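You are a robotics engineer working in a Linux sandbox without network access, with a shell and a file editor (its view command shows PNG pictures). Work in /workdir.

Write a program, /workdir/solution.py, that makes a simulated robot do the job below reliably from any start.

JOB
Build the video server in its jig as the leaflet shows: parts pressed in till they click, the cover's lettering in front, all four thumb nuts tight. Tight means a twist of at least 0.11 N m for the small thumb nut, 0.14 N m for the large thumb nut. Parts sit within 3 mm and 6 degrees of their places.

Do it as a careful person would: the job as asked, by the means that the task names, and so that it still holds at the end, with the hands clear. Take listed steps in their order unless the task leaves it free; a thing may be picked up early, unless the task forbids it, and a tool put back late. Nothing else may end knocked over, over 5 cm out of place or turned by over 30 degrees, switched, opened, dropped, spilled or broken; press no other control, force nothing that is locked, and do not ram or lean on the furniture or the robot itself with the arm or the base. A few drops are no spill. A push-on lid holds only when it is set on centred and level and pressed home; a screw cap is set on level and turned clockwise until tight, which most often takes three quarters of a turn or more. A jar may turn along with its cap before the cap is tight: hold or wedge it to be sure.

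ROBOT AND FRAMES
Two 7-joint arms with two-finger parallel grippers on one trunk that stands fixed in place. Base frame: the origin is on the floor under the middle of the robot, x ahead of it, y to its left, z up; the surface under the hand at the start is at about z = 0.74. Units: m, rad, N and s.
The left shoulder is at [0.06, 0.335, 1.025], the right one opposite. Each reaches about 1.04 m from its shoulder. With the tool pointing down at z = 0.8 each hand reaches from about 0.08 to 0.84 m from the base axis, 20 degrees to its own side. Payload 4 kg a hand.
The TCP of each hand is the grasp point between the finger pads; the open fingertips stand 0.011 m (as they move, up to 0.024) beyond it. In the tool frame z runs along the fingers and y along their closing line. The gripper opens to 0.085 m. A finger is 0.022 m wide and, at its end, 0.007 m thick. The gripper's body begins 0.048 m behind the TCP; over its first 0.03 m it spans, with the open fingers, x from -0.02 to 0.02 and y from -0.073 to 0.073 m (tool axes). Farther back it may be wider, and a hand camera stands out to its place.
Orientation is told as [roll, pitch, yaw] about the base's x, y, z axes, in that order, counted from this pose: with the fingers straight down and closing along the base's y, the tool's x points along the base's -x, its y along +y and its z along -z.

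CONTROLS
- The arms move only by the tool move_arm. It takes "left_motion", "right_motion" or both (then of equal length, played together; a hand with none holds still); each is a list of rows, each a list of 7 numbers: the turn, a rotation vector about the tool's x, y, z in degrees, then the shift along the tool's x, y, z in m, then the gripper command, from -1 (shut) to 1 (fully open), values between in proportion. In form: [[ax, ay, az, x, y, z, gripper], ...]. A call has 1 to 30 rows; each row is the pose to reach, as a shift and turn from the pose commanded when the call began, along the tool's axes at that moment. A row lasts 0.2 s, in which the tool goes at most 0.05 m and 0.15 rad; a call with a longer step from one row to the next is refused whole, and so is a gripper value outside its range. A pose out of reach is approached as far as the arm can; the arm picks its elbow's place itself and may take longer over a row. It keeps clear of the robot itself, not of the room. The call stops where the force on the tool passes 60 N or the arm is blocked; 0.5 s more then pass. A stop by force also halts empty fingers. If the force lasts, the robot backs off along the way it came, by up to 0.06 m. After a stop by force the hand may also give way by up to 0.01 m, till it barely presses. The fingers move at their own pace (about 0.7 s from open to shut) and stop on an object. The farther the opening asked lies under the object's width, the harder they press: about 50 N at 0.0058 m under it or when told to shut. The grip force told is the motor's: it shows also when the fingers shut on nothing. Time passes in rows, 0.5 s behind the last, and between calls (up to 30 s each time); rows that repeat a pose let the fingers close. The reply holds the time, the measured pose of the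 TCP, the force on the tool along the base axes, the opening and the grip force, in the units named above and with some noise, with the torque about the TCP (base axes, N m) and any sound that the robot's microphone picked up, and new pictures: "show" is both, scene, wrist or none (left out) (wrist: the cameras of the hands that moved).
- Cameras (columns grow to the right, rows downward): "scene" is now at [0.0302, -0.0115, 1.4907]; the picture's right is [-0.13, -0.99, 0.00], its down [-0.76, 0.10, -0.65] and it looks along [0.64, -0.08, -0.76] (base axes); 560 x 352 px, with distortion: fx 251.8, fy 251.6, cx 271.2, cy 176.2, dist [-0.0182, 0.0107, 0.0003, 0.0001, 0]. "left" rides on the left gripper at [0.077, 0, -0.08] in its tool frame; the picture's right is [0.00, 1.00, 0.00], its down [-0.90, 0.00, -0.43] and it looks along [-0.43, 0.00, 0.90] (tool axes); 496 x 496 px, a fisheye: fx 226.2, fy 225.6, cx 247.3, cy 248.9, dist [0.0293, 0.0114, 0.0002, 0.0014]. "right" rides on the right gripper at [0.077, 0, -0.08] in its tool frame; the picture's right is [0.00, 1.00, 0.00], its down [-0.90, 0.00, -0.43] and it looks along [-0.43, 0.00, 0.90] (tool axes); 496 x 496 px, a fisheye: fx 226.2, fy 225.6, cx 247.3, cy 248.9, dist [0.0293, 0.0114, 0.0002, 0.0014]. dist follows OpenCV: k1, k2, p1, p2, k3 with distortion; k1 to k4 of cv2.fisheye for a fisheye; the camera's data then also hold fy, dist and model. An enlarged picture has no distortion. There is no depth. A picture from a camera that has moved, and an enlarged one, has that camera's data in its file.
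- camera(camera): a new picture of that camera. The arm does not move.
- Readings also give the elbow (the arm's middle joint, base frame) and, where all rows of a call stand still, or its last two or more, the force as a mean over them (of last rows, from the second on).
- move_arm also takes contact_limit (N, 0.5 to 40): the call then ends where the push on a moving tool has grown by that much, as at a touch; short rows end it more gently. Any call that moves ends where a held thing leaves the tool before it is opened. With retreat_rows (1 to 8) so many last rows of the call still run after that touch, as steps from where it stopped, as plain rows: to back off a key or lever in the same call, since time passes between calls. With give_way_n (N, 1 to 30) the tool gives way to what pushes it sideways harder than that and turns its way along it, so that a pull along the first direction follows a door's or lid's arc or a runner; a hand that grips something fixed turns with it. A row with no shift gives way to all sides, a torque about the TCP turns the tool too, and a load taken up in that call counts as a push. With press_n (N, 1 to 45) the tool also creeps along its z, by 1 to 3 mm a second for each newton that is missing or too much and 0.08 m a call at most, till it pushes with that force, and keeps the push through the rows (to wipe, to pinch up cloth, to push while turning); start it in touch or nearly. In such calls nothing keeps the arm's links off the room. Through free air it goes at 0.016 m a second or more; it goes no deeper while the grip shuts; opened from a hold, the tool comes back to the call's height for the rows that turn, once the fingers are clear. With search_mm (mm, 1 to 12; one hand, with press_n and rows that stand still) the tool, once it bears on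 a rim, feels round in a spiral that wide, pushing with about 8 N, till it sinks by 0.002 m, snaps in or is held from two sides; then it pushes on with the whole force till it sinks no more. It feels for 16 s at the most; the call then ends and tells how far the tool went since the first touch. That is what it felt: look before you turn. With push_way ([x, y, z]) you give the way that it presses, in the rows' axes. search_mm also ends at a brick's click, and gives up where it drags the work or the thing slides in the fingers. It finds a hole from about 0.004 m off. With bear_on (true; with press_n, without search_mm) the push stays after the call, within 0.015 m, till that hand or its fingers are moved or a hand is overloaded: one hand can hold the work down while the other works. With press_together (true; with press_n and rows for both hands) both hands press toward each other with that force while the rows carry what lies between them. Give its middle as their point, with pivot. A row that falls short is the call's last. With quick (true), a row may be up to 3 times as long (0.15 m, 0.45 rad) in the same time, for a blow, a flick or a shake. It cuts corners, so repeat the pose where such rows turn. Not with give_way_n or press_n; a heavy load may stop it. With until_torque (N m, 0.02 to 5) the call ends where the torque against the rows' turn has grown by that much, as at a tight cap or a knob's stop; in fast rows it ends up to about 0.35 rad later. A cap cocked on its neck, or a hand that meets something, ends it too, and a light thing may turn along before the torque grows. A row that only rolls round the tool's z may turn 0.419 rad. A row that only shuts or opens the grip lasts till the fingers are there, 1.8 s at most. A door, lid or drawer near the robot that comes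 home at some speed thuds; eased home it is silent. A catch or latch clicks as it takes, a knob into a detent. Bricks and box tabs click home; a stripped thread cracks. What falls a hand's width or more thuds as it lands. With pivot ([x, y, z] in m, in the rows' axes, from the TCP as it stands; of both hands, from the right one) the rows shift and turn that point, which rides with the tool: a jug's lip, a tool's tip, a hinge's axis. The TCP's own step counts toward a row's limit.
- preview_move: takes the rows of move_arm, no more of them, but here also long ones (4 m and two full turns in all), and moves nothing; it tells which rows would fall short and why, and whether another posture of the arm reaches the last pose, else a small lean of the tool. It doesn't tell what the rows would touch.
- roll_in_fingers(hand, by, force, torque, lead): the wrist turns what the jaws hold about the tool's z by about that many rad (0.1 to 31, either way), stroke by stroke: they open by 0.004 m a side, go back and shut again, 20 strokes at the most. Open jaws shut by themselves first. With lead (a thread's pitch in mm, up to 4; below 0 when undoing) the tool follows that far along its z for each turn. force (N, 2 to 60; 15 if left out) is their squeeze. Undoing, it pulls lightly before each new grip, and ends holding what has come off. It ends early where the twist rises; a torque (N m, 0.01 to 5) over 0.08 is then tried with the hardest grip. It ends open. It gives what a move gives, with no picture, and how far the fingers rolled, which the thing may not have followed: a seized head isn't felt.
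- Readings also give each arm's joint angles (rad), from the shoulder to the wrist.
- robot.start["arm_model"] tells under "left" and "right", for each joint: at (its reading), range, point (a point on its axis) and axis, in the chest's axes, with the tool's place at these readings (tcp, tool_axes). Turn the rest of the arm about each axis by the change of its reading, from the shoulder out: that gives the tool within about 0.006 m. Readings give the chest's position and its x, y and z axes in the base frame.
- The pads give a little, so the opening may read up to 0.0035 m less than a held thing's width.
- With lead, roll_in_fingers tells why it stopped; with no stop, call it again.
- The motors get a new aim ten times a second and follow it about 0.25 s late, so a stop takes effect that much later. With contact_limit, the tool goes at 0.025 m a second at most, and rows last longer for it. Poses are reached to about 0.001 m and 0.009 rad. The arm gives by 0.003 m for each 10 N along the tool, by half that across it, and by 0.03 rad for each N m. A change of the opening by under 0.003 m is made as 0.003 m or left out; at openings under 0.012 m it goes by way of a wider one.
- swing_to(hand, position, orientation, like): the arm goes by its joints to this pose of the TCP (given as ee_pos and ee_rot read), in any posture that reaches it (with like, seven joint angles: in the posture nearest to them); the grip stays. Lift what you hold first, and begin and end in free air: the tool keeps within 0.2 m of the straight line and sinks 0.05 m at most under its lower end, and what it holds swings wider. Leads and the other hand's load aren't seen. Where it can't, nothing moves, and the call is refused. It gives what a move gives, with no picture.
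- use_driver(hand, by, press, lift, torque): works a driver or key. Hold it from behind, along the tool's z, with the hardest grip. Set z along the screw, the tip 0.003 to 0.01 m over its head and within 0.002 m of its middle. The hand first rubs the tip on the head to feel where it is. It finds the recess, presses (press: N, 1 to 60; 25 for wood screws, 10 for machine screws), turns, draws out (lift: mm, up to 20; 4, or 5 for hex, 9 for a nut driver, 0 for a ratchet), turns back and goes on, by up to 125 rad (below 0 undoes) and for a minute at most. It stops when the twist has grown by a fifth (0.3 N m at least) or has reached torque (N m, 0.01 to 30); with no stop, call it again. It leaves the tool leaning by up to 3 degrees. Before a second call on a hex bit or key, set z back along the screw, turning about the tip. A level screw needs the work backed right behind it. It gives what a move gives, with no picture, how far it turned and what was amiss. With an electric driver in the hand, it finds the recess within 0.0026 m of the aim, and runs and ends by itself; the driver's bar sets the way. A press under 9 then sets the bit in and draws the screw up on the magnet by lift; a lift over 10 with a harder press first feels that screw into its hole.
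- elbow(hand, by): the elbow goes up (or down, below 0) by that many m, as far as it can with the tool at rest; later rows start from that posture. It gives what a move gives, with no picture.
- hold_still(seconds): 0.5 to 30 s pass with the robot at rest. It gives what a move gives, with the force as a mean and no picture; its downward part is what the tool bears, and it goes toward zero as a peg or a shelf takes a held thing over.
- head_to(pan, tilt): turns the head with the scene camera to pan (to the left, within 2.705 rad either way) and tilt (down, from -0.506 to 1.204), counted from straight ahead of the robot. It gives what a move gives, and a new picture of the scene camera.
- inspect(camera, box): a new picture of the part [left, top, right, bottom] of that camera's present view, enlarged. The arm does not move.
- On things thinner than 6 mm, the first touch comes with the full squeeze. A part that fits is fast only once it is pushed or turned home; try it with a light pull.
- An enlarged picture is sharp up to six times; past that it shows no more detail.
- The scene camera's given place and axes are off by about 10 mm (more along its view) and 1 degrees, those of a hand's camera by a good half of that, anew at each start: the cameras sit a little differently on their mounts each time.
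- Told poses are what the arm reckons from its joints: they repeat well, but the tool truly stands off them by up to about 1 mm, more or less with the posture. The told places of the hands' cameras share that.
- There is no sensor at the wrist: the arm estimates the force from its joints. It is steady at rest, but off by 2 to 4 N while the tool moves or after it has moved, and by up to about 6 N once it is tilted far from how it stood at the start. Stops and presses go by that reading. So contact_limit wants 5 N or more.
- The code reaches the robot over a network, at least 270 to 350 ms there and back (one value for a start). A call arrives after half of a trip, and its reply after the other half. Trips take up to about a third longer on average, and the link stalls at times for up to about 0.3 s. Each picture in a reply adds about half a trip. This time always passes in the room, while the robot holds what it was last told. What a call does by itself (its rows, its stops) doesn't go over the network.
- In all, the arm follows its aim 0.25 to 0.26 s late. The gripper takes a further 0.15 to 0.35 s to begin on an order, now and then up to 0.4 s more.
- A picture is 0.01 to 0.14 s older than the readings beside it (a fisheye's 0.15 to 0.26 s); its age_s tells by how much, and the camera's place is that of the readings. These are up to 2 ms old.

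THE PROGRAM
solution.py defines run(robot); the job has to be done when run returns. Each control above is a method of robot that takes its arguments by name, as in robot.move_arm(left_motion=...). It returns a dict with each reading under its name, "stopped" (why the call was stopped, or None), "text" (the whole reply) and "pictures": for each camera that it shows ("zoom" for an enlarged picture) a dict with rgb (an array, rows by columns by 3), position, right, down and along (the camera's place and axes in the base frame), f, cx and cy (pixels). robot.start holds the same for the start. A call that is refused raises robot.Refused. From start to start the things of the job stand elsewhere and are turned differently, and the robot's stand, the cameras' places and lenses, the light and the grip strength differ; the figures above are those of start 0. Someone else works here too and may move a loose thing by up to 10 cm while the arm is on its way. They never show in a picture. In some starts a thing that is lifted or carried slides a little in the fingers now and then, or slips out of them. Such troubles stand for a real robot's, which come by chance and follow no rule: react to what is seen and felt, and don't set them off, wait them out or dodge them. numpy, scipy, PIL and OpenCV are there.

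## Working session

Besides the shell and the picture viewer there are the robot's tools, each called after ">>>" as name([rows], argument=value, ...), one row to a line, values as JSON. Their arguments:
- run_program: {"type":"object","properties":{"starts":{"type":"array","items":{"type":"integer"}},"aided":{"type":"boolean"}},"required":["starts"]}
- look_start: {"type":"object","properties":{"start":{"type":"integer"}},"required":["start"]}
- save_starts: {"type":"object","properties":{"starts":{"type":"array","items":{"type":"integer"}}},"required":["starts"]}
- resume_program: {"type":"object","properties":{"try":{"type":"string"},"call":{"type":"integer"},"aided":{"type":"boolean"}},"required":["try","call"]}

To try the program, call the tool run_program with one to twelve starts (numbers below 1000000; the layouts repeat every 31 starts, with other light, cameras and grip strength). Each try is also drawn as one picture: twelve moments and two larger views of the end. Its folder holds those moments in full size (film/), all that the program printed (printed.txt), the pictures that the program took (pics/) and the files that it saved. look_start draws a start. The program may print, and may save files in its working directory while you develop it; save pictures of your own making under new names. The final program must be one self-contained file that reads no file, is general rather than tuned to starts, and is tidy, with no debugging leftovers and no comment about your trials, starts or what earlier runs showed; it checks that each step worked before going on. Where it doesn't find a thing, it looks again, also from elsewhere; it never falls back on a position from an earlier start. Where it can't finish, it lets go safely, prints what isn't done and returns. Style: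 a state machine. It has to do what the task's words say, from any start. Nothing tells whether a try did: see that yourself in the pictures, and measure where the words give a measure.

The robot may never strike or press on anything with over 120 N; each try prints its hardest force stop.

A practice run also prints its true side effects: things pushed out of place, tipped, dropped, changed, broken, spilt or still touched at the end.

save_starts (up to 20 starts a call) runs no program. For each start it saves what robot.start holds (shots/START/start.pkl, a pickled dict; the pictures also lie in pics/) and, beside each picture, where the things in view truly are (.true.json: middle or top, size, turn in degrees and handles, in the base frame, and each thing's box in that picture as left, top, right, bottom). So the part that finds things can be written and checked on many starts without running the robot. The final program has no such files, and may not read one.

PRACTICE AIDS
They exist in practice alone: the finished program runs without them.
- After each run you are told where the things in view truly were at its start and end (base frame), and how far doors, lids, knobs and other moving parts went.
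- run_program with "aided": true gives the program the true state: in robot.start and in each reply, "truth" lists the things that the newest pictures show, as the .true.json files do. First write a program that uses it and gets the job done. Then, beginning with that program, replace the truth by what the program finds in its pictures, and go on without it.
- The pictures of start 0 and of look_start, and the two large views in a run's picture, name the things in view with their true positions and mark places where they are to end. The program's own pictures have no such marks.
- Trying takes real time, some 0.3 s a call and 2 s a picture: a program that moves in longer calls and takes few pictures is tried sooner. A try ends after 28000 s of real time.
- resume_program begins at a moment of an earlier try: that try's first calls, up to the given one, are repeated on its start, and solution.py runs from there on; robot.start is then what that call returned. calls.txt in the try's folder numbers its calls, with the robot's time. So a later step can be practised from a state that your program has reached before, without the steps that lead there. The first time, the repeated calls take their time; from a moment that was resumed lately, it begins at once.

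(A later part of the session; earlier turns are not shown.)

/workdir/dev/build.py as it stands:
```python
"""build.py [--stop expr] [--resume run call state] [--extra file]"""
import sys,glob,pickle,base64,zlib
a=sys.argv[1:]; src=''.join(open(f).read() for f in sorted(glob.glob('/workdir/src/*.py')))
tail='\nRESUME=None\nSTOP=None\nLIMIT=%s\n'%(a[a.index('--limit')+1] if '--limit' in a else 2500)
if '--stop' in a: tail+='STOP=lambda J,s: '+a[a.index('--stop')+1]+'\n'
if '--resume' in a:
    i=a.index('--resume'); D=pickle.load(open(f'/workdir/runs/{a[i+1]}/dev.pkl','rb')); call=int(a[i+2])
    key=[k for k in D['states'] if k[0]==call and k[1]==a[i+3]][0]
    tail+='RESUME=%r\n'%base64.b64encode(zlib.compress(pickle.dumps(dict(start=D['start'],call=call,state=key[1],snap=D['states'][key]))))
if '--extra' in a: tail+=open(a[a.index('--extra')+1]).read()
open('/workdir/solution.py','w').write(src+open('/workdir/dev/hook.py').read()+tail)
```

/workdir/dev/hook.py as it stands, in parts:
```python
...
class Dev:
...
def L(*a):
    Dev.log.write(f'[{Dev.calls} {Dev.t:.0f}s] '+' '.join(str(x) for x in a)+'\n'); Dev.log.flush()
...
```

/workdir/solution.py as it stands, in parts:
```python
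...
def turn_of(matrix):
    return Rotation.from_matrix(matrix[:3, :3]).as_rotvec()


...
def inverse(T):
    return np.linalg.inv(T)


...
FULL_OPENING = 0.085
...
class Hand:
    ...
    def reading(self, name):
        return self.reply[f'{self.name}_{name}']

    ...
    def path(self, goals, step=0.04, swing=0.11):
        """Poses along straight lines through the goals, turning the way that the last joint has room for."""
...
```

```bash
cd /workdir && ls runs/052_start23 && cat runs/052_start23/printed.txt | head -20; grep -n 'swing_to' runs/052_start23/calls.txt | cut -c1-260 | head -20; cat src/m_hand.py
```

```text
calls.txt
film
film.png
pics
printed.txt
solution.py
Trouble: it found no way there; nothing moved
Trouble: it found no way there; nothing moved
Trouble: it found no way there; nothing moved
Trouble: it found no way there; nothing moved
Trouble: it found no way there; nothing moved
Trouble: it found no way there; nothing moved
Trouble: the hand did not get through: stopped in row 9 (right hand): the held thing left the tool; the commanded pose is now the measured one
Trouble: the hand did not get through: stopped in row 12 (right hand): the held thing left the tool; the commanded pose is now the measured one
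The server is built.
133:133 379.6 s swing_to
278:278 857.6 s swing_to
342:342 1021.9 s swing_to
385:385 1127.6 s swing_to
389:389 1134.2 s swing_to
414:414 1203.9 s swing_to
418:418 1210.6 s swing_to
442:442 1260.0 s swing_to
524:524 1467.3 s swing_to
632:632 1737.1 s swing_to
638:638 1753.9 s swing_to
658:658 1802.7 s swing_to
683:683 1851.4 s swing_to


# ---------------------------------------------------------------- a hand and its camera

FULL_OPENING = 0.085
SIGHT = np.array([-math.sin(0.27), 0.0, math.cos(0.27)])


class Trouble(Exception):
    """A step did not work out; the state machine decides where to go on."""


class Bump(Trouble):
    """The hand has met something unforeseen, so that other things may not be where they were thought to be."""


class Hand:
    def __init__(self, robot, name):
        self.robot, self.name = robot, name
        self.kinematics = Kinematics(robot.start, name)
        self.reply = robot.start
        self.lens = robot.start['pictures'][name]
        self.bias, self.cast = np.zeros(3), np.ones(3)
        self.told_mount = inverse(self.pose) @ camera_pose(self.lens)
        self.mount, self.aim = self.told_mount, self.pose
        self.asked, self.posture = FULL_OPENING, self.reading('joint angles')
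        self.load, self.clicked = None, False
        self.rest = self.kinematics.rest

    def reading(self, name):
        return self.reply[f'{self.name}_{name}']

    @property
    def pose(self):
        rotation = Rotation.from_euler('xyz', self.reading('ee_rot')).as_matrix()
        return pose(self.reading('ee_pos') + self.bias, rotation @ TOOL_DOWN)

    @property
    def opening(self):
        return self.reading('width')

    @property
    def force(self):
        return np.array(self.reply.get(self.name + '_mean force', self.reading('wrist_force')))

    def body(self):
        """The hand and what it holds, in the tool's frame."""
        return gripper(self.opening) if self.load is None else gripper(self.opening) + self.load

    def send(self, poses, openings=None, **options):
        """One call of move_arm through these poses. Its rows count from the aim, which is kept track of here."""
        home, openings = inverse(self.aim), openings or [self.asked] * len(poses)
        rows = [np.r_[np.degrees(turn_of(home @ T)), (home @ T)[:3, 3], np.clip(2 * opening / FULL_OPENING - 1, -1, 1)]
                for T, opening in zip(poses, openings)]
        self.asked = openings[-1]
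        self.call(self.robot.move_arm, **{self.name + '_motion': np.round(rows, 6).tolist()}, **options)
        if not self.reply['stopped'] and 'press_n' not in options and gap(self.pose, poses[-1])[0] < 0.9 * MM:
            self.aim = nudged(poses[-1], 0.35 * offset(self.pose, poses[-1]))

    def call(self, control, **arguments):
        self.reply = control(**arguments)
        self.aim = self.pose
        self.clicked |= any(sound in str(self.reply.get('heard')) for sound in ('snap', 'click'))

    def path(self, goals, step=0.04, swing=0.11):
        """Poses along straight lines through the goals, turning the way that the last joint has room for."""
        poses, start, roll = [], self.aim, self.reading('joint angles')[6]
        for goal in goals:
            (yaw0, lean0), (yaw1, lean1) = yaw_and_lean(start), yaw_and_lean(goal)
            yaw, shift = wrap(yaw1 - yaw0), goal[:3, 3] - start[:3, 3]
            if gap(start, goal)[1] > 0.2:
                wanted = self.kinematics.roll_sense * (roll - self.kinematics.roll(goal))
                yaw += 2 * math.pi * round((wanted - yaw) / (2 * math.pi))
            count = max(1, math.ceil(np.linalg.norm(shift) / step),
                        math.ceil(math.hypot(yaw, np.linalg.norm(lean1 - lean0)) / swing))
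            poses += [pose(start[:3, 3] + s * shift, tool_rotation(yaw0 + s * yaw, lean0 + s * (lean1 - lean0)))
                      for s in np.arange(1, count + 1) / count]
            start, roll = goal, self.kinematics.roll(goal)
        return poses

    def follow(self, path, **options):
        """Returns False if the tool was stopped or fell short."""
        while path:
            count = math.ceil(len(path) / math.ceil(len(path) / 30))
            self.send(path[:count], **options)
            distance, angle = gap(self.pose, path[count - 1])
            if self.reply['stopped'] or distance > 0.007 or angle > 0.025:
                return False
            path = path[count:]
        return True

    def move(self, goal, step=0.04, **options):
        return self.follow(self.path([goal], step), **options)

    def rise(self, height, step=5 * MM):
        return self.move(self.kinematics.within_reach(shifted(self.pose, height * UP)), step)

    def put_down(self, depth):
        """Sinks by this much at the most, and tells whether it has touched."""
        self.move(shifted(self.pose, -depth * UP), step=5 * MM, contact_limit=6)
        return bool(self.reply['stopped'])

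    def route(self, goal, scene, levels):
        """A path to the goal that keeps clear of the scene, over the first of these levels that will do; or None.

        A load is carried at the first level for as much of the way as may be."""
        start, body = self.aim, self.body()
        ends = [(T, min(0.015, body.at(T).clearance(scene))) for T in (start, goal)]
        strict = not self.kinematics.cramped(start)

        def over(T, level, inward=0.0):
            hanging = T[2, 3] - body.at(T).corners()[:, 2].min()
            toward = unit((self.kinematics.shoulder - T[:3, 3]) * [1, 1, 0])
            return shifted(T, inward * toward + UP * max(0.0, level + hanging - T[2, 3]))

        def clear(T):
            needed = min(room + 0.15 * np.linalg.norm((T - end)[:2, 3]) for end, room in ends)
            return (body.at(T).clearance(scene, 0.016) > min(0.012, needed - 0.3 * abs(needed) - 0.3 * MM)
                    and not (strict and self.kinematics.cramped(T)))

        def ways():
            if gap(start, goal)[0] < 0.05:
                yield [goal]
            low = over(start, levels[0])
            across = self.path([low, shifted(goal, (low - goal)[2, 3] * UP)], 0.01)[len(self.path([low], 0.01)):]
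            for level in levels:
                for share in (0.8, 0.6, 0.4, 0.2) if self.load and level > levels[0] else ():
                    bend = over(across[int(share * len(across))], levels[0])
                    yield [low, bend, over(bend, level), over(goal, level), goal]
                for inward in (0.0, 0.06, 0.12, -0.06):
                    yield [over(start, level, inward), over(goal, level, inward), goal]

        for way in ways():
            path = [self.kinematics.within_reach(T) for T in self.path(way, 0.01, 0.03)]
            if all(gap(T, before)[1] < 0.13 and clear(T) for before, T in zip([start] + path, path)):
                return thinned(start, path, max(levels))
        return None

    def settle(self, goal):
        """A short move, made again while the tool stands off its goal, as it does after a touch."""
        for _ in range(3):
            self.move(goal, 0.01)
            if gap(self.pose, goal)[0] < 0.7 * MM:
                break

    def swing(self, goal, like):
        """Goes to the goal by the joints, in the posture nearest to like."""
        orientation = Rotation.from_matrix(goal[:3, :3] @ TOOL_DOWN).as_euler('xyz')
        self.call(self.robot.swing_to, hand=self.name, position=(goal[:3, 3] - self.bias).tolist(),
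                  orientation=orientation.tolist(), like=list(like))

    def unwind(self):
        """Rises and swings back to rest, into the posture for which the reach is reckoned."""
        self.rise(max(0.0, (self.rest - self.pose)[2, 3]), 0.04)
        self.swing(self.rest, self.posture)

    def push(self, force, rows=5, **options):
        """Presses straight down. The aim leans toward the shoulder, since the arm gives the other way under load."""
        way = unit(0.2 * unit((self.kinematics.shoulder - self.aim[:3, 3]) * [1, 1, 0]) - UP)
        self.send([self.aim] * rows, press_n=force, push_way=(way @ self.aim[:3, :3]).tolist(), **options)

    def ease_off(self, goal):
        """A press leaves the commanded pose deep in the work. This brings it back to a goal at the tool."""
        try:
            self.swing(goal, self.reading('joint angles'))
        except self.robot.Refused:
            self.push(3, 12)

    def click_in(self, forces):
        """Presses harder and harder till something has clicked or slides, then eases off."""
        start = self.pose
        for force in forces:
            self.push(force)
            note('pressed', self, force, offset(self.pose, start))
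            if self.clicked or (start - self.pose)[2, 3] > 7 * MM:
                break
        self.ease_off(self.pose)
        note('pressed', self, 0, offset(self.pose, start))

    def stroke(self, start, angle, tight, wide, step=0.41):
        """Shuts the fingers at the start, rolls by the angle, opens them and rolls back."""
        rolls = [start @ spin(a) for a in np.linspace(0, angle, math.ceil(abs(angle) / step) + 1)]
        self.send(rolls + rolls[::-1], [tight] * len(rolls) + [wide] * len(rolls))

    def set_opening(self, opening):
        self.send([self.aim], [opening])

    def vantage(self, points, distance, slant, scene, earlier=()):
        """The best pose from which to look at these points, from another side than the earlier views; or None."""
        centre, body = points.mean(0), self.body()
        leans = [np.zeros(3)] + [size * np.array([math.cos(a), math.sin(a), 0])
                                 for size in (0.25, 0.5) for a in np.arange(8) * math.pi / 4]
        turns = [tool_rotation(yaw, lean) for yaw in np.arange(12) * math.pi / 6 for lean in leans]
        tools = np.array([pose(centre - R @ (self.mount[:3, 3] + distance * SIGHT), R) for R in turns])
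        sights, margins = tools[:, :3, :3] @ SIGHT, self.kinematics.margin(tools)
        costs = ((np.arccos(-sights[:, 2]) - slant) / 0.2) ** 2 + (1 - margins) - 3 * tools[:, 2, 2]
        costs += 0.2 * np.abs(self.kinematics.joints(tools)[2][:, 1] - self.reading('joint angles')[6])
        for view in earlier:
            costs += 3 * np.exp(-np.square(sights - unit(centre - view.pose[:3, 3])).sum(1) / 0.3)
        best, least = None, np.inf
        for index in np.argsort(costs):
            if costs[index] < least and margins[index] > 0.1 and body.at(tools[index]).clearance(scene) > 0.02:
                cost = costs[index] + 6 * hidden_share(apply(tools[index], self.mount[:3, 3]), points, scene)
                if cost < least:
                    best, least = tools[index], cost
        return best

    def look(self, points, border=0.1):
        """An enlarged picture of the part of the camera's view in which these points lie."""
        self.call(self.robot.hold_still, seconds=0.5)
        local = apply(inverse(self.pose @ self.mount), points)
        radius = np.hypot(local[:, 0], local[:, 1]) + 1e-9
        angle = np.minimum(np.arctan2(radius, local[:, 2]), 0.95)
        angle = angle * np.polyval([*self.lens['dist'][::-1], 1.0], angle ** 2)
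        pixels = self.lens['f'] * local[:, :2] * (angle / radius)[:, None] + [self.lens['cx'], self.lens['cy']]
        middle = (pixels.min(0) + pixels.max(0)) / 2
        size = self.lens['rgb'].shape[0]
        half = int(np.clip(np.ptp(pixels, axis=0).max() * (0.5 + border), 42, 0.36 * size))
        u, v = np.clip(middle, half + 0.08 * size, 0.92 * size - half).astype(int).tolist()
        data = self.robot.inspect(camera=self.name, box=[u - half, v - half, u + half, v + half])['pictures']['zoom']
        tool = pose(self.pose[:3, 3], (camera_pose(data) @ inverse(self.told_mount))[:3, :3])
        return View(data, tool @ self.mount, tool, gripper(self.opening).at(tool), self.cast)


def thinned(start, path, ceiling):
    """As few poses of a dense path as make rows of an allowed length and keep its corners.

    Under the ceiling the tool sinks slowly, so that it is stopped in time if something has been moved into its way."""
    kept, anchor = [], start
    for T, following in zip(path, path[1:]):
        distance, angle = gap(following, anchor)
        aside = np.linalg.norm(np.cross((T - anchor)[:3, 3], unit((following - anchor)[:3, 3])))
        sinking = following[2, 3] < min(ceiling, anchor[2, 3] - 0.011)
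        if distance > 0.045 or angle > 0.135 or aside > MM or sinking:
            kept.append(T)
            anchor = T
    return kept + path[-1:]
```

View /workdir/runs/052_start23/film.png

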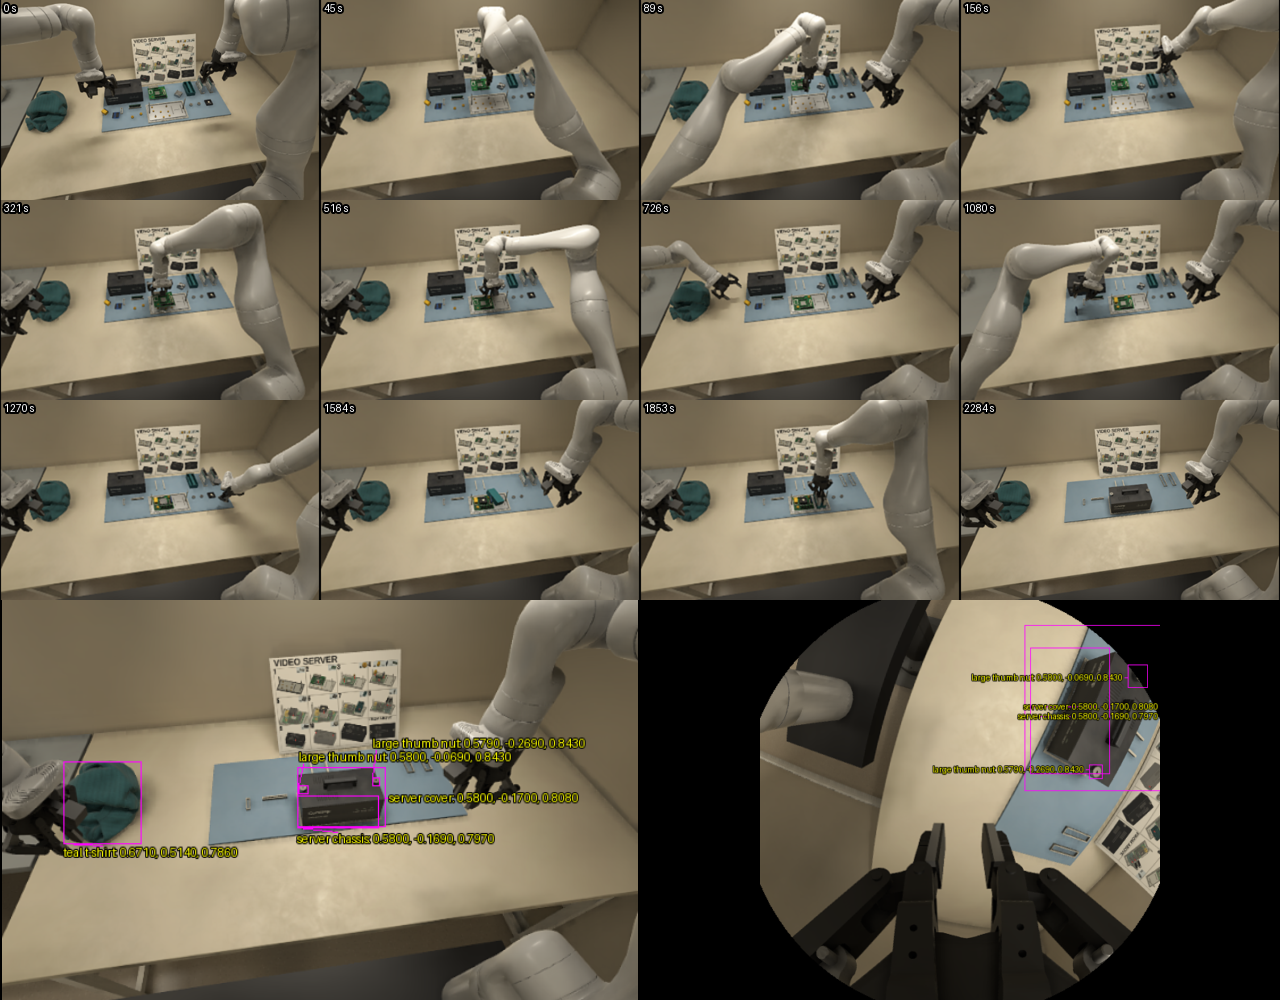

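```bash
cd /workdir && head -3 runs/052_start23/calls.txt; grep -v 'move_arm$\|hold_still$\|inspect$\|swing_to$\|roll_in' runs/052_start23/calls.txt | head -20; awk '{printf "%s:%s%s ", $1, substr($4,1,1), ($2-p>9?"("int($2-p)")":""); p=$2}' runs/052_start23/calls.txt | cut -c1-6000; ls runs/052_start23/pics | grep png | tr '\n' ' ' | cut -c1-2500; cat src/k_kin.py
```

```text
1 5.5 s move_arm
2 10.9 s move_arm
3 14.0 s move_arm
4 15.5 s head_to
1:m 2:m 3:m 4:h 5:m 6:h 7:i 8:m 9:h 10:i 11:m 12:h 13:i 14:m 15:h 16:i 17:m 18:h 19:i 20:m 21:h 22:i 23:m 24:m 25:m 26:m 27:m 28:m 29:h 30:i 31:m 32:h 33:i 34:m 35:h 36:i 37:m 38:h 39:i 40:m 41:h 42:i 43:m 44:h 45:i 46:m 47:m 48:m 49:m 50:m 51:m 52:h 53:i 54:m 55:h 56:i 57:m 58:m 59:h 60:i 61:m 62:h 63:i 64:m 65:m 66:h 67:i 68:m 69:h 70:i 71:m 72:h 73:i 74:m 75:h 76:i 77:m(34) 78:h 79:i 80:m 81:h 82:i 83:m(32) 84:m 85:h 86:i 87:m 88:h 89:i 90:m(30) 91:m 92:h 93:i 94:m 95:h 96:i 97:m(9) 98:m 99:h 100:i 101:m 102:m 103:m 104:m 105:h 106:i 107:m 108:m 109:m 110:m 111:m 112:m 113:h 114:i 115:m 116:h 117:i 118:m 119:h 120:i 121:m 122:h 123:i 124:m 125:m 126:m 127:m 128:h 129:i 130:m 131:m 132:m 133:s 134:m 135:m 136:h 137:i 138:m 139:m 140:m 141:m 142:m 143:m 144:m(9) 145:m(9) 146:m(9) 147:m 148:m 149:m(9) 150:m(9) 151:m(9) 152:r(16) 153:m 154:m 155:m 156:r(12) 157:m 158:m 159:m 160:m 161:h 162:i 163:m 164:m 165:h 166:i 167:m 168:h 169:i 170:m 171:m 172:h 173:i 174:m 175:m 176:m 177:m 178:h 179:i 180:m 181:m 182:m 183:m 184:h 185:i 186:m 187:m 188:m 189:m 190:m 191:m 192:m 193:m 194:m 195:m 196:m 197:m 198:m 199:m 200:m 201:m 202:m 203:m 204:m 205:m 206:m 207:m 208:m 209:m 210:r 211:m 212:r(16) 213:m 214:r(11) 215:m 216:m 217:m 218:m 219:h 220:i 221:m 222:m 223:h 224:i 225:m 226:h 227:i 228:m 229:m 230:h 231:i 232:m 233:m 234:m 235:m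 236:m 237:m 238:m 239:m 240:m 241:m 242:h 243:i 244:m 245:m 246:m 247:m 248:m 249:h 250:i 251:m 252:h 253:i 254:m(9) 255:h 256:i 257:m 258:m 259:m 260:m 261:m 262:m 263:m 264:m 265:m 266:m 267:m 268:m 269:m 270:m 271:m 272:m 273:m 274:m 275:m 276:m 277:m 278:s(15) 279:m 280:m 281:h 282:i 283:m 284:h 285:i 286:m 287:h 288:i 289:m 290:h 291:i 292:m 293:h 294:i 295:m 296:h 297:i 298:m 299:h 300:i 301:m 302:m 303:h 304:i 305:m 306:h 307:i 308:m(19) 309:m 310:h 311:i 312:m 313:h 314:i 315:m(29) 316:m 317:h 318:i 319:m 320:h 321:i 322:m(9) 323:h 324:i 325:m 326:h 327:i 328:m 329:h 330:i 331:m 332:m 333:m 334:m 335:h 336:i 337:m 338:m 339:m 340:m 341:m 342:s 343:m 344:m 345:h 346:i 347:m 348:h 349:i 350:m 351:h 352:i 353:m(9) 354:h 355:i 356:m 357:m 358:m 359:m 360:h 361:i 362:m 363:m 364:m 365:m 366:m 367:h 368:i 369:m 370:h 371:i 372:m 373:m 374:h 375:i 376:m 377:m 378:m 379:m 380:h 381:i 382:m 383:m 384:m(17) 385:s 386:m 387:m 388:m 389:s 390:m 391:m 392:h 393:i 394:m 395:m 396:h 397:i 398:m 399:h 400:i 401:m 402:m 403:h 404:i 405:m 406:m 407:m 408:m 409:h 410:i 411:m 412:m 413:m(17) 414:s 415:m 416:m 417:m 418:s 419:m 420:m 421:h 422:i 423:m 424:h 425:i 426:m 427:h 428:i 429:m 430:h 431:i 432:m 433:m 434:m 435:m 436:h 437:i 438:m 439:m 440:m 441:m 442:s 443:m 444:m 445:h 446:i 447:m 448:h 449:i 450:m 451:h 452:i 453:m 454:m 455:h 456:i 457:m 458:m 459:m 460:m 461:m 462:m 463:m 464:h 465:i 466:m 467:h 468:i 469:m 470:h 471:i 472:m 473:h 474:i 475:m 476:h 477:i 478:m 479:h 480:i 481:m 482:h 483:i 484:m 485:m 486:h 487:i 488:m 489:h 490:i 491:m 492:h 493:i 494:m 495:h 496:i 497:m(11) 498:m 499:h 500:i 501:m 502:h 503:i 504:m(34) 505:h 506:i 507:m 508:m 509:h 510:i 511:m 512:m 513:h 514:i 515:m 516:m 517:m 518:m 519:h 520:i 521:m 522:m 523:m 524:s 525:m 526:m 527:h 528:i 529:m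 530:h 531:i 532:m 533:h 534:i 535:m(12) 536:h 537:i 538:m 539:m 540:m 541:m 542:m 543:m 544:m 545:h 546:i 547:m 548:h 549:i 550:m 551:h 552:i 553:m 554:h 555:i 556:m 557:h 558:i 559:m 560:h 561:i 562:m 563:h 564:i 565:m 566:m 567:h 568:i 569:m 570:h 571:i 572:m 573:h 574:i 575:m 576:h 577:i 578:m(10) 579:m 580:h 581:i 582:m 583:h 584:i 585:m 586:h 587:i 588:m 589:h 590:i 591:m(30) 592:h 593:i 594:m 595:h 596:i 597:m(9) 598:h 599:i 600:m 601:m 602:m 603:m 604:h 605:i 606:m 607:m 608:m 609:m 610:m 611:m 612:m 613:h 614:i 615:m 616:h 617:i 618:m(13) 619:h 620:i 621:m 622:m 623:m 624:m 625:h 626:i 627:m 628:m 629:m 630:m 631:m 632:s 633:m 634:m 635:h 636:i 637:m 638:s(9) 639:m 640:h 641:i 642:m 643:h 644:i 645:m 646:h 647:i 648:m 649:m 650:m 651:m 652:h 653:i 654:m 655:m 656:m 657:m 658:s 659:m 660:m 661:h 662:i 663:m 664:h 665:i 666:m 667:h 668:i 669:m 670:h 671:i 672:m 673:m 674:m 675:m 676:h 677:i 678:m 679:m 680:m 681:m 682:m 683:s 684:m 685:m 686:h 687:i 688:m 689:m 690:h 691:i 692:m 693:h 694:i 695:m 696:h 697:i 698:m 699:m 700:m 701:m 702:h 703:i 704:m 705:m 706:m 707:m 708:m 709:h 710:i 711:m 712:m 713:m 714:h 715:i 716:m 717:h 718:i 719:m 720:m 721:h 722:i 723:m 724:m 725:m 726:m 727:h 728:i 729:m 730:m 731:m 732:m 733:h 734:i 735:m 736:m 737:m 738:m 739:m 740:m 741:m 742:m(9) 743:m 744:m 745:m 746:m(9) 747:m 748:m(9) 749:m(9) 750:r(23) 751:m 752:r(11) 753:m 754:m 755:m 756:m 757:h 758:i 759:m 760:h 761:i 762:m 763:h 764:i 765:m 766:h 767:i 768:m 769:m 770:m 771:m 772:h 773:i 774:m 775:m 776:m 777:m 778:h 779:i 780:m 781:m 782:m 783:m 784:m 785:m 786:m 787:m 788:m 789:m(9) 790:m 791:m 792:m 793:m 794:m 795:m 796:m 797:r(16) 798:m 799:r(12) 800:m 801:m 802:m 803:m 804:m 805:h 806:i 807:m 
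000_left.png 000_right.png 000_scene.png 006_scene.png 009_zoom.png 013_zoom.png 016_zoom.png 021_zoom.png 025_zoom.png 029_zoom.png 041_zoom.png 045_zoom.png 048_zoom.png 052_zoom.png 056_zoom.png 060_zoom.png 071_zoom.png 074_zoom.png 079_zoom.png 083_zoom.png 087_zoom.png 091_zoom.png 094_zoom.png 098_zoom.png 102_zoom.png 105_zoom.png 110_zoom.png 113_zoom.png 118_zoom.png 121_zoom.png 126_zoom.png 133_zoom.png 141_zoom.png 145_zoom.png 148_zoom.png 151_zoom.png 158_zoom.png 167_zoom.png 197_zoom.png 201_zoom.png 204_zoom.png 209_zoom.png 215_zoom.png 221_zoom.png 260_zoom.png 265_zoom.png 268_zoom.png 272_zoom.png 287_zoom.png 294_zoom.png 297_zoom.png 301_zoom.png 332_zoom.png 335_zoom.png 338_zoom.png 341_zoom.png 344_zoom.png 347_zoom.png 350_zoom.png 354_zoom.png 357_zoom.png 362_zoom.png 365_zoom.png 370_zoom.png 373_zoom.png 376_zoom.png 379_zoom.png 382_zoom.png 388_zoom.png 399_zoom.png 402_zoom.png 405_zoom.png 408_zoom.png 414_zoom.png 421_zoom.png 425_zoom.png 429_zoom.png 435_zoom.png 448_zoom.png 452_zoom.png 455_zoom.png 459_zoom.png 465_zoom.png 478_zoom.png 481_zoom.png 484_zoom.png 487_zoom.png 493_zoom.png 502_zoom.png 506_zoom.png 509_zoom.png 513_zoom.png 522_zoom.png 525_zoom.png 528_zoom.png 531_zoom.png 534_zoom.png 537_zoom.png 540_zoom.png 545_zoom.png 548_zoom.png 551_zoom.png 554_zoom.png 558_zoom.png 561_zoom.png 565_zoom.png 569_zoom.png 573_zoom.png 579_zoom.png 587_zoom.png 590_zoom.png 593_zoom.png 597_zoom.png 606_zoom.png 609_zoom.png 612_zoom.png 615_zoom.png 618_zoom.png 621_zoom.png 624_zoom.png 628_zoom.png 631_zoom.png 634_zoom.png 637_zoom.png 642_zoom.png 645_zoom.png 648_zoom.png 651_zoom.png 654_zoom.png 657_zoom.png 660_zoom.png 667_zoom.png 676_zoom.png 679_zoom.png 682_zoom.png 688_zoom.png 698_zoom.png 704_zoom.png 707_zoom.png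 710_zoom.png 716_zoom.png 725_zoom.png 728_zoom.png 731_zoom.png 734_zoom.png 740_zoom.png 751_zoom.png 755_zoom.png 758_zoom.png 761_zoom.png 767_zoom.png 774_zoom.png 779_zoom.png 782_zoom.png 786_zoom.png 793_zoom.png 799_zoom.png 824_zoom.png 827_zoom.png 830_zoom.png 833_zoom.png 839_zoom.png 845_zoom.png 873_zoom.png 


# ---------------------------------------------------------------- reach

class Kinematics:
    """An arm as shoulder, elbow and wrist: enough to tell what it reaches. Takes one pose or a stack of them."""

    SWIVELS = np.radians([20, 35, 50, 65])[:, None]

    def __init__(self, start, name):
        model = start['arm_model'][name]
        chest = pose(start['chest position'], np.array(start['chest axes']).T)
        points = apply(chest, model['point'])
        axes = np.array(model['axis']) @ chest[:3, :3].T
        tool = chest @ pose(model['tcp'], np.array(model['tool_axes']).T)
        self.side = 1.0 if name == 'left' else -1.0
        self.shoulder = points[1]
        self.rest = pose(self.shoulder + [0.3, 0.025 * self.side, 0.005], tool_rotation(1.2 * self.side))
        self.upper = np.linalg.norm(points[3] - points[1])
        self.fore = np.linalg.norm(points[5] - points[3])
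        self.hand = np.linalg.norm(tool[:3, 3] - points[5])
        self.twist_limit, self.bend_limit, self.roll_limit = (high for _, high in model['range'][4:])
        self.roll_sense = np.sign(axes[6] @ tool[:3, 2])
        self.roll_zero = 0.0
        self.roll_zero = model['at'][6] - self._wrist(tool, unit(points[5] - points[3])[None])[1][0]

    def _wrist(self, T, forearms):
        x, y, z = np.moveaxis(forearms @ T[..., :3, :3], -1, 0)
        return np.arctan2(np.hypot(x, y), z), wrap(self.roll_zero - self.roll_sense * np.arctan2(-x, y))

    def joints(self, T):
        """Spare reach; and for a few places of the elbow, the bend and roll of the wrist and the forearm's twist."""
        span = (T[..., :3, 3] - self.hand * T[..., :3, 2] - self.shoulder)[..., None, :]
        length = np.linalg.norm(span, axis=-1, keepdims=True)
        spare = self.upper + self.fore - length[..., 0, 0]
        length = np.minimum(length, self.upper + self.fore - 1e-4)
        along = unit(span)
        upward = unit(UP - along * along[..., 2:])
        outward = self.side * np.cross(upward, along)
        ahead = (self.upper ** 2 - self.fore ** 2 + length ** 2) / (2 * length)
        radius = np.sqrt(np.maximum(self.upper ** 2 - ahead ** 2, 0.0))
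        elbows = ahead * along + radius * (np.cos(self.SWIVELS) * upward + np.sin(self.SWIVELS) * outward)
        forearms = unit(length * along - elbows)
        hinges, fingers = unit(np.cross(elbows, forearms)), T[..., None, :3, 2]
        twists = np.arctan2((hinges * fingers).sum(-1), (np.cross(hinges, forearms) * fingers).sum(-1))
        return (spare, *self._wrist(T, forearms), np.unwrap(twists))

    def room(self, T):
        """How far the wrist keeps from the other arm at its rest."""
        x, y, _ = np.moveaxis(T[..., :3, 3] - self.hand * T[..., :3, 2], -1, 0)
        return np.hypot(np.maximum(x - self.rest[0, 3], 0), y + self.rest[1, 3])

    def margin(self, T):
        """Above 0 where the pose is in reach, 1 where it is reached with ease."""
        spare, bend, roll, twist = self.joints(T)
        wrist = np.minimum.reduce([(self.bend_limit - 0.08 - bend) / 0.3, (bend - 0.3) / 0.3,
                                   (self.roll_limit - 0.12 - np.abs(roll)) / 0.4])
        return np.minimum.reduce([(spare - 0.008) / 0.03, (0.46 - spare) / 0.05, (self.room(T) - 0.16) / 0.05,
                                  np.sort(wrist)[..., -2], (self.twist_limit - 0.5 - np.abs(twist).max(-1)) / 0.3,
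                                  np.ones_like(spare)])

    def cramped(self, T):
        """Whether the wrist comes too near its own shoulder or the other arm."""
        return self.joints(T)[0] > 0.48 or self.room(T) < 0.14

    def roll(self, T):
        return self.joints(T)[2][1]

    def within_reach(self, T):
        """The pose, leaning away from the shoulder as far as the arm needs to get there."""
        axis = unit(np.cross(T[:3, 3] - self.shoulder, UP))
        for _ in range(40):
            if self.joints(T)[0] > 0.01:
                break
            T = nudged(T, np.r_[0, 0, 0, 0.015 * axis])
        return T
```

```bash
cd /workdir && export OMP_NUM_THREADS=1 OPENBLAS_NUM_THREADS=1 && python dev/build.py --limit 1100 --stop "J.parts[3].seated" && echo ok
```

```text
ok
```

>>> run_program(starts=[23], aided=true)

```text
start 23: the program ran to its end; ended at 1100 s after 395 calls; force stops 0; side effects: none; picture: runs/053_start23/film.png
truly, at the start (base frame, m): main board middle [0.73, -0.14, 0.766], turned -90.0 degrees; server cover middle [0.74, 0.065, 0.804], turned -90.0 degrees; small thumb nut middle [0.58, -0.02, 0.753], turned -90.0 degrees; small thumb nut middle [0.566, 0.03, 0.753], turned 58.0 degrees; heat sink middle [0.696, -0.271, 0.76], turned 138.0 degrees; memory module middle [0.635, 0.01, 0.763], turned -90.0 degrees; network card middle [0.595, 0.122, 0.753], turned 82.0 degrees; power block middle [0.626, 0.185, 0.758], turned -24.0 degrees; cooling fan middle [0.602, -0.438, 0.753], turned 1.0 degrees; disk cage middle [0.73, -0.35, 0.763], turned -90.0 degrees; small disk middle [0.735, -0.43, 0.783], turned -90.0 degrees; small disk middle [0.735, -0.49, 0.783], turned -90.0 degrees; large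 thumb nut middle [0.6, -0.325, 0.754], turned -90.0 degrees; large thumb nut middle [0.6, -0.375, 0.754], turned -90.0 degrees; server chassis middle [0.58, -0.17, 0.797], turned -90.0 degrees; server kit board middle [0.655, -0.17, 0.749], turned -90.0 degrees
truly, at the end (base frame, m): main board middle [0.579, -0.136, 0.766], turned -90.0 degrees; server cover middle [0.74, 0.065, 0.804], turned -90.0 degrees; small thumb nut middle [0.612, -0.177, 0.765], turned -136.0 degrees; small thumb nut middle [0.548, -0.1, 0.765], turned 30.0 degrees; heat sink middle [0.696, -0.271, 0.76], turned 137.0 degrees; memory module middle [0.635, 0.01, 0.763], turned -90.0 degrees; network card middle [0.595, 0.122, 0.753], turned 81.0 degrees; power block middle [0.587, -0.095, 0.773], turned 91.0 degrees; cooling fan middle [0.602, -0.438, 0.753], turned 1.0 degrees; disk cage middle [0.73, -0.35, 0.763], turned -90.0 degrees; small disk middle [0.735, -0.43, 0.783], turned -90.0 degrees; small disk middle [0.735, -0.49, 0.783], turned -90.0 degrees; large thumb nut middle [0.6, -0.325, 0.754], turned -90.0 degrees; large thumb nut middle [0.6, -0.375, 0.754], turned -90.0 degrees; server chassis middle [0.58, -0.17, 0.797], turned -90.0 degrees; server kit board middle [0.655, -0.17, 0.749], turned -90.0 degrees
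Trouble: it found no way there; nothing moved
Trouble: it found no way there; nothing moved
Trouble: it found no way there; nothing moved
Trouble: it found no way there; nothing moved
Trouble: it found no way there; nothing moved
Trouble: it found no way there; nothing moved
Trouble: it found no way there; nothing moved
seated 4 calls 388 pics 73 cpu 187
```

```bash
cd /workdir && N=60 W=230 dev/lr 053_start23 245 390 'plan|TROUBLE|short|off |pregrasp|gripped|down|swing|in hand|check'
```

```text
[245 748s]     move_arm {}  {'left hand out of reach, approached as far as the arm can': 'row 3 (row 3: joint 7 at its end (1 is at the shoulder); short by 0.005 m and 0.0 rad)'}
[245 748s]     off left 4 [-0.1  -0.7  -9.1  -0.06 -0.51 -0.02] F [ 3.5  1.9 -0.3] w 0.032 41.0
[245 748s]     short left [-0.1  -0.7  -9.1  -0.06 -0.51 -0.02] [0.386, 0.976, 0.667, 1.827, -1.555, 1.436, -3.063] margin 0.59
[246 749s]     move_arm {}  {'left hand out of reach, approached as far as the arm can': 'row 1 (row 1: joint 7 at its end (1 is at the shoulder); short by 0.018 m and 0.122 rad)'}
[246 749s]     off left 6 [-49.14  54.93  19.92   8.94 -26.43 -13.31] F [ 3.5  1.8 -0.1] w 0.032 41.1
[246 749s]     short left [-49.14  54.93  19.92   8.94 -26.43 -13.31] [0.386, 0.976, 0.665, 1.827, -1.555, 1.436, -3.063] margin 0.62
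[247 750s]     move_arm {}  {'left hand out of reach, approached as far as the arm can': 'row 1 (row 1: joint 7 at its end (1 is at the shoulder); short by 0.032 m and 0.0 rad)'}
[247 750s]     off left 6 [  -0.1    -0.2  -207.23   -0.06   -0.06    0.08] F [1.6 3.  0.5] w 0.032 40.6
[247 750s]     short left [  -0.1    -0.2  -207.23   -0.06   -0.06    0.08] [0.405, 0.981, 0.7, 1.829, -1.564, 1.464, -3.068] margin 0.71
[247 750s] !! TROUBLE it found no way there; nothing moved
[248 752s]     move_arm {}  {'left hand out of reach, approached as far as the arm can': 'row 3 (row 3: joint 7 at its end (1 is at the shoulder); short by 0.004 m and 0.017 rad)'}
[248 752s]     off left 4 [-0.6  -0.1  -8.4  -0.06 -0.86 -0.02] F [ 0.4  3.  -0.4] w 0.032 40.8
[248 752s]     short left [-0.6  -0.1  -8.4  -0.06 -0.86 -0.02] [0.424, 0.974, 0.73, 1.843, -1.576, 1.482, -3.056] margin 0.58
[251 757s] # in hand power block 0.89 [-0.23 -0.02  0.04  0.    0.97  0.02] err [-0.23 -1.08 -0.72] tilt 88/90
[253 762s] # down power block [ 0.44 -0.05  0.43 -0.13  0.03 -0.31] F [1.7 2.2 0.5] w 0.032
[261 780s] # plan power block left tool [ 0.   23.77 29.72] z [ 0.   -0.87 -0.5 ] y [-1. -0.  0.] w 32.0 aside [ 10.   200.    -0.01] tilts [30, 60]
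[264 791s] # pregrasp power block 0.9 [ 0.75 -0.12  0.05  0.09  0.13  0.1 ] err [-0.78 -0.34 -1.26] tilt 90/90
[266 795s] # gripped power block 0.032 0.032 41.2
[269 804s]     move_arm {}  {'left hand out of reach, approached as far as the arm can': 'row 6 (row 6: joint 5, 7 at its end (1 is at the shoulder); short by 0.003 m and 0.052 rad)'}
[269 804s]     off left 21 [-36.98  89.28   6.84  50.48  37.84 -59.93] F [-0.9  0.1  3. ] w 0.032 41.0
[269 804s]     short left [-36.98  89.28   6.84  50.48  37.84 -59.93] [1.396, 0.937, 0.892, 2.07, -3.072, -0.023, -3.049] margin 0.55
[270 807s] !! TROUBLE it found no way there; nothing moved
[272 811s]     move_arm {}  {'left hand out of reach, approached as far as the arm can': 'row 4 (row 4: joint 5, 7 at its end (1 is at the shoulder); short by 0.004 m and 0.105 rad)'}
[272 811s]     off left 20 [-46.11 -49.67  76.85  74.26  -9.07 -92.89] F [0.8 0.7 3. ] w 0.032 41.0
[272 811s]     short left [-71.81 -77.61 225.   -89.24  18.81 151.31] [1.532, 0.426, 1.141, 1.854, -3.033, -0.565, -3.079] margin 0.01
[273 812s] !! TROUBLE it found no way there; nothing moved
[275 815s]     move_arm {}  {'left hand out of reach, approached as far as the arm can': 'row 1 (row 1: joint 5, 7 at its end (1 is at the shoulder); short by 0.005 m and 0.105 rad)'}
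[275 815s]     off left 19 [ -51.64  -55.16   96.52   80.12  -11.83 -106.22] F [-0.1 -0.9  3.4] w 0.032 40.7
[275 815s]     short left [-71.01 -76.11 238.7  -90.05  19.39 152.32] [1.555, 0.419, 1.187, 1.824, -3.072, -0.607, -3.047] margin 0.05
[276 816s] !! TROUBLE it found no way there; nothing moved
[278 819s]     move_arm {}  {'left hand out of reach, approached as far as the arm can': 'row 1 (row 1: joint 5, 7 at its end (1 is at the shoulder); short by 0.005 m and 0.105 rad)'}
[278 819s]     off left 19 [ -51.09  -53.98  108.68   79.51  -12.58 -106.93] F [1.5 0.5 2.4] w 0.032 40.2
[278 819s]     short left [-69.71 -73.91 253.6  -90.51  20.63 153.42] [1.559, 0.391, 1.197, 1.794, -3.067, -0.649, -3.053] margin 0.02
[279 820s] !! TROUBLE it found no way there; nothing moved
[281 825s]     move_arm {'contact_limit': 6}  {'left hand out of reach, approached as far as the arm can': 'row 9 (row 9: joint 5, 7 at its end (1 is at the shoulder); short by 0.006 m and 0.017 rad)'}
[281 825s]     off left 9 [ 1.3   2.6   5.2   0.08  0.08 -0.52] F [0.5 1.  4.1] w 0.032 41.2
[282 827s]     move_arm {'contact_limit': 6}  {'left hand out of reach, approached as far as the arm can': 'row 6 (row 6: joint 5, 7 at its end (1 is at the shoulder); short by 0.006 m and 0.017 rad)'}
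[282 827s]     off left 9 [ 1.    2.1  18.7  -0.04  0.04 -0.88] F [1.  0.3 3.4] w 0.032 40.7
[282 827s]     short left [ 1.    2.1  18.7  -0.04  0.04 -0.88] [1.48, 0.419, 1.114, 1.888, -3.079, -0.508, -3.044] margin 1.0
[283 829s]     move_arm {'contact_limit': 6}  {'left hand out of reach, approached as far as the arm can': 'row 6 (row 6: joint 5, 7 at its end (1 is at the shoulder); short by 0.006 m and 0.017 rad)'}
[283 829s]     off left 9 [ 0.9   1.9  18.5   0.56  0.42 -0.47] F [1.  0.8 5. ] w 0.032 40.8
[283 829s]     short left [ 0.9   1.9  18.5   0.56  0.42 -0.47] [1.428, 0.442, 1.058, 1.92, -3.079, -0.454, -3.047] margin 1.0
[284 831s]     move_arm {'contact_limit': 6}  {'left hand out of reach, approached as far as the arm can': 'row 6 (row 6: joint 5, 7 at its end (1 is at the shoulder); short by 0.006 m and 0.017 rad)'}
[284 831s]     off left 9 [ 0.7   2.1  18.9   0.01  0.15 -0.96] F [0.9 0.3 3.6] w 0.032 40.7
[284 831s]     short left [ 0.7   2.1  18.9   0.01  0.15 -0.96] [1.377, 0.461, 1.002, 1.962, -3.079, -0.377, -3.046] margin 1.0
[285 833s]     move_arm {'contact_limit': 6}  {'left hand out of reach, approached as far as the arm can': 'row 6 (row 6: joint 5, 7 at its end (1 is at the shoulder); short by 0.006 m and 0.017 rad)'}
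[285 833s]     off left 9 [ 0.7   1.8  19.1   0.1   0.31 -0.41] F [1.9 0.4 4.3] w 0.032 40.9
[285 833s]     short left [ 0.7   1.8  19.1   0.1   0.31 -0.41] [1.321, 0.483, 0.944, 1.991, -3.079, -0.316, -3.049] margin 1.0
[286 835s]     move_arm {'contact_limit': 6}  {'left hand out of reach, approached as far as the arm can': 'row 6 (row 6: joint 5, 7 at its end (1 is at the shoulder); short by 0.006 m and 0.017 rad)'}
[286 835s]     off left 9 [ 0.8   1.4  18.8   0.04  0.54 -0.96] F [1.5 0.2 1.7] w 0.032 40.2
[286 835s]     short left [ 0.8   1.4  18.8   0.04  0.54 -0.96] [1.26, 0.508, 0.878, 2.019, -3.079, -0.255, -3.042] margin 1.0
[287 837s]     move_arm {'contact_limit': 6}  {'left hand out of reach, approached as far as the arm can': 'row 6 (row 6: joint 5, 7 at its end (1 is at the shoulder); short by 0.006 m and 0.017 rad)'}
[287 837s]     off left 9 [ 0.6   2.1  18.1  -0.12  0.39 -0.9 ] F [0.6 0.6 2.8] w 0.032 41.1
[287 837s]     short left [ 0.6   2.1  18.1  -0.12  0.39 -0.9 ] [1.199, 0.536, 0.815, 2.047, -3.079, -0.182, -3.04] margin 1.0
[288 839s]     move_arm {'contact_limit': 6}  {'left hand out of reach, approached as far as the arm can': 'row 6 (row 6: joint 5, 7 at its end (1 is at the shoulder); short by 0.006 m and 0.017 rad)'}
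[288 839s]     off left 9 [ 0.9   1.9  19.1   0.01  0.5  -0.39] F [0.6 0.2 2.8] w 0.032 41.1
[288 839s]     short left [ 0.9   1.9  19.1   0.01  0.5  -0.39] [1.147, 0.569, 0.761, 2.065, -3.077, -0.126, -3.044] margin 1.0
[289 841s]     move_arm {'contact_limit': 6}  {'left hand out of reach, approached as far as the arm can': 'row 6 (row 6: joint 5, 7 at its end (1 is at the shoulder); short by 0.006 m and 0.017 rad)'}
[289 841s]     off left 9 [ 1.1   1.6  18.8  -0.09 -0.08 -0.46] F [ 1.5 -0.4  2.8] w 0.032 41.3
[289 841s]     short left [ 1.1   1.6  18.8  -0.09 -0.08 -0.46] [1.105, 0.611, 0.719, 2.089, -3.079, -0.052, -3.051] margin 1.0
```

```bash
cd /workdir && N=12 W=230 dev/lr 053_start23 228 245; echo ...; N=40 W=200 dev/lr 053_start23 290 390 'plan|TROUBLE|short|pregrasp|gripped|down|swing|check|power'; grep -h 'short ' runs/04[0-9]_*/log.txt runs/05[01]_*/log.txt | wc -l; grep -c 'short ' runs/04[017]_*/log.txt | grep -v ':0'; grep -c 'no way there' runs/0[45]*/log.txt | grep -v ':0'
```

```text
[228 702s] # check small thumb nut 0.79 [ 0.04  0.12 -0.4  -0.27  0.21  0.01] err [ 0.29 -0.19 -0.38] tilt 0/0
[235 718s] # recognise power block 1.17/0.79 1.16/0.78 0.77/0.57 err [-0.47  0.74 -1.31] tilt 90/90
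[235 718s] # plan power block left tool [ 0.   20.3  27.72] z [ 0.   -0.87 -0.5 ] y [-1. -0.  0.] w 32.0 aside [ 10.   200.    -0.01] tilts [30, 60]
[239 733s] # pregrasp power block 0.9 [ 0.27 -1.23  0.08  0.18  0.11  0.19] err [-0.23 -0.53 -1.19] tilt 90/90
[241 738s] # gripped power block 0.032 0.032 40.5
[243 744s]     move_arm {}  {'left hand out of reach, approached as far as the arm can': 'row 19 (row 19: joint 7 at its end (1 is at the shoulder); short by 0.004 m and 0.087 rad)'}
[243 744s]     off left 25 [-49.14  55.33   5.52   8.72 -26.23 -13.32] F [ 1.6  4.  -0.3] w 0.032 41.1
[243 744s]     short left [-49.14  55.33   5.52   8.72 -26.23 -13.32] [0.194, 0.935, 0.36, 1.813, -1.45, 1.211, -3.056] margin 0.14
[244 746s]     move_arm {}  {'left hand out of reach, approached as far as the arm can': 'row 1 (row 1: joint 7 at its end (1 is at the shoulder); short by 0.03 m and 0.0 rad)'}
[244 746s]     off left 6 [   0.      0.2  -216.33    0.25    0.29    0.06] F [ 1.6  4.8 -0.1] w 0.032 41.0
[244 746s]     short left [   0.      0.2  -216.33    0.25    0.29    0.06] [0.36, 0.977, 0.625, 1.819, -1.541, 1.407, -3.067] margin 0.67
[244 746s] !! TROUBLE it found no way there; nothing moved
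...
[290 843s]     move_arm {'contact_limit': 6}  {'left hand out of reach, approached as far as the arm can': 'row 6 (row 6: joint 5, 7 at its end (1 is at the shoulder); short by 0.006 m and 0.017 rad)'
[290 843s]     short left [ 0.9   2.3  18.2   0.13  0.46 -1.03] [1.051, 0.649, 0.667, 2.105, -3.074, 0.012, -3.046] margin 1.0
[291 846s]     move_arm {'contact_limit': 6}  {'left hand out of reach, approached as far as the arm can': 'row 7 (row 7: joint 5, 7 at its end (1 is at the shoulder); short by 0.006 m and 0.017 rad)'
[291 846s]     short left [ 1.1   1.4  14.3  -0.48  0.56 -0.48] [0.995, 0.7, 0.609, 2.115, -3.074, 0.084, -3.049] margin 1.0
[292 848s]     move_arm {'contact_limit': 6}  {'left hand out of reach, approached as far as the arm can': 'row 7 (row 7: joint 5, 7 at its end (1 is at the shoulder); short by 0.006 m and 0.017 rad)'
[292 848s]     short left [ 1.4   2.   14.   -0.02  0.47 -0.96] [0.944, 0.757, 0.564, 2.121, -3.065, 0.155, -3.051] margin 1.0
[318 890s] !! TROUBLE it found no way there; nothing moved
[356 979s] # recognise power block 0.94/0.65 0.91/0.68 0.90/0.64 err [-4.32  4.4  -3.93] tilt 90/52
[369 1047s] # recognise power block 1.05/0.76 1.05/0.77 1.05/0.76 err [-0.59  0.56 -1.19] tilt 53/52
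[369 1047s] # plan power block right tool [ 0.   13.72 39.77] z [ 0.   -0.5  -0.87] y [1. 0. 0.] w 32.0  [ 8.  76.  11.6] tilts [23, 30]
[373 1072s] # pregrasp power block 0.85 [ 0.65 -0.31 -0.01  0.    0.05 -0.21] err [ 0.04  0.22 -1.21] tilt 53/52
[375 1077s] # gripped power block 0.032 0.032 40.8
[379 1086s] # in hand power block 0.79 [ 1.32  0.51  0.29 -0.34  0.76  0.14] err [0.29 0.85 0.41] tilt 1/1
[381 1091s] # down power block [ 0.36  0.61  1.53  0.25  0.03 -0.1 ] F [0.7 1.2 0.2] w 0.032
[388 1100s] # check power block 0.86 [ 0.28 -0.2  -0.47 -0.17  0.13  0.62] err [ 0.77  0.28 -0.92] tilt 0/0
22
runs/040_start14/log.txt:1
runs/040_start2/log.txt:2
runs/041_start64/log.txt:1
runs/041_start71/log.txt:4
runs/041_start72/log.txt:2
runs/047_start102/log.txt:4
runs/047_start93/log.txt:2
runs/047_start99/log.txt:6
runs/053_start23/log.txt:7
```

```bash
cd /workdir && export OMP_NUM_THREADS=1 OPENBLAS_NUM_THREADS=1 && grep -l preview dev/*.py runs/*/solution.py 2>/dev/null | head -5; cat > dev/x.py <<'E'

_follow2=Hand.follow
def follow(self,path,**k):
    if len(path)>8:
        home=inverse(self.aim); idx=np.unique(np.linspace(0,len(path)-1,min(30,len(path))).round().astype(int))
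        for name,ii in (('all',idx),('sparse',np.unique(np.r_[idx[::3],idx[-1]]))):
            rows=[np.r_[np.degrees(turn_of(home@path[i])),(home@path[i])[:3,3],np.clip(2*self.asked/FULL_OPENING-1,-1,1)] for i in ii]
            t0=_time.time()
            try:
                r=self.robot._r.preview_move(**{self.name+'_motion':np.round(rows,6).tolist()})
                L('PREVIEW',name,len(rows),round(_time.time()-t0,1),{a:b for a,b in r.items() if a not in('text','truth','pictures') and a not in self.robot.start}, repr(r['text'][:400]) if Dev.calls<238 else '')
            except self.robot.Refused as e: L('PREVIEW refused',e)
    ok=_follow2(self,path,**k)
    L('  joints',self.reading('joint angles'),self.reading('elbow'))
    return ok
Hand.follow=follow
E
python dev/build.py --resume 053_start23 235 plan --limit 830 --extra dev/x.py
```

```text
dev/e1.py
runs/007_start2/solution.py
```

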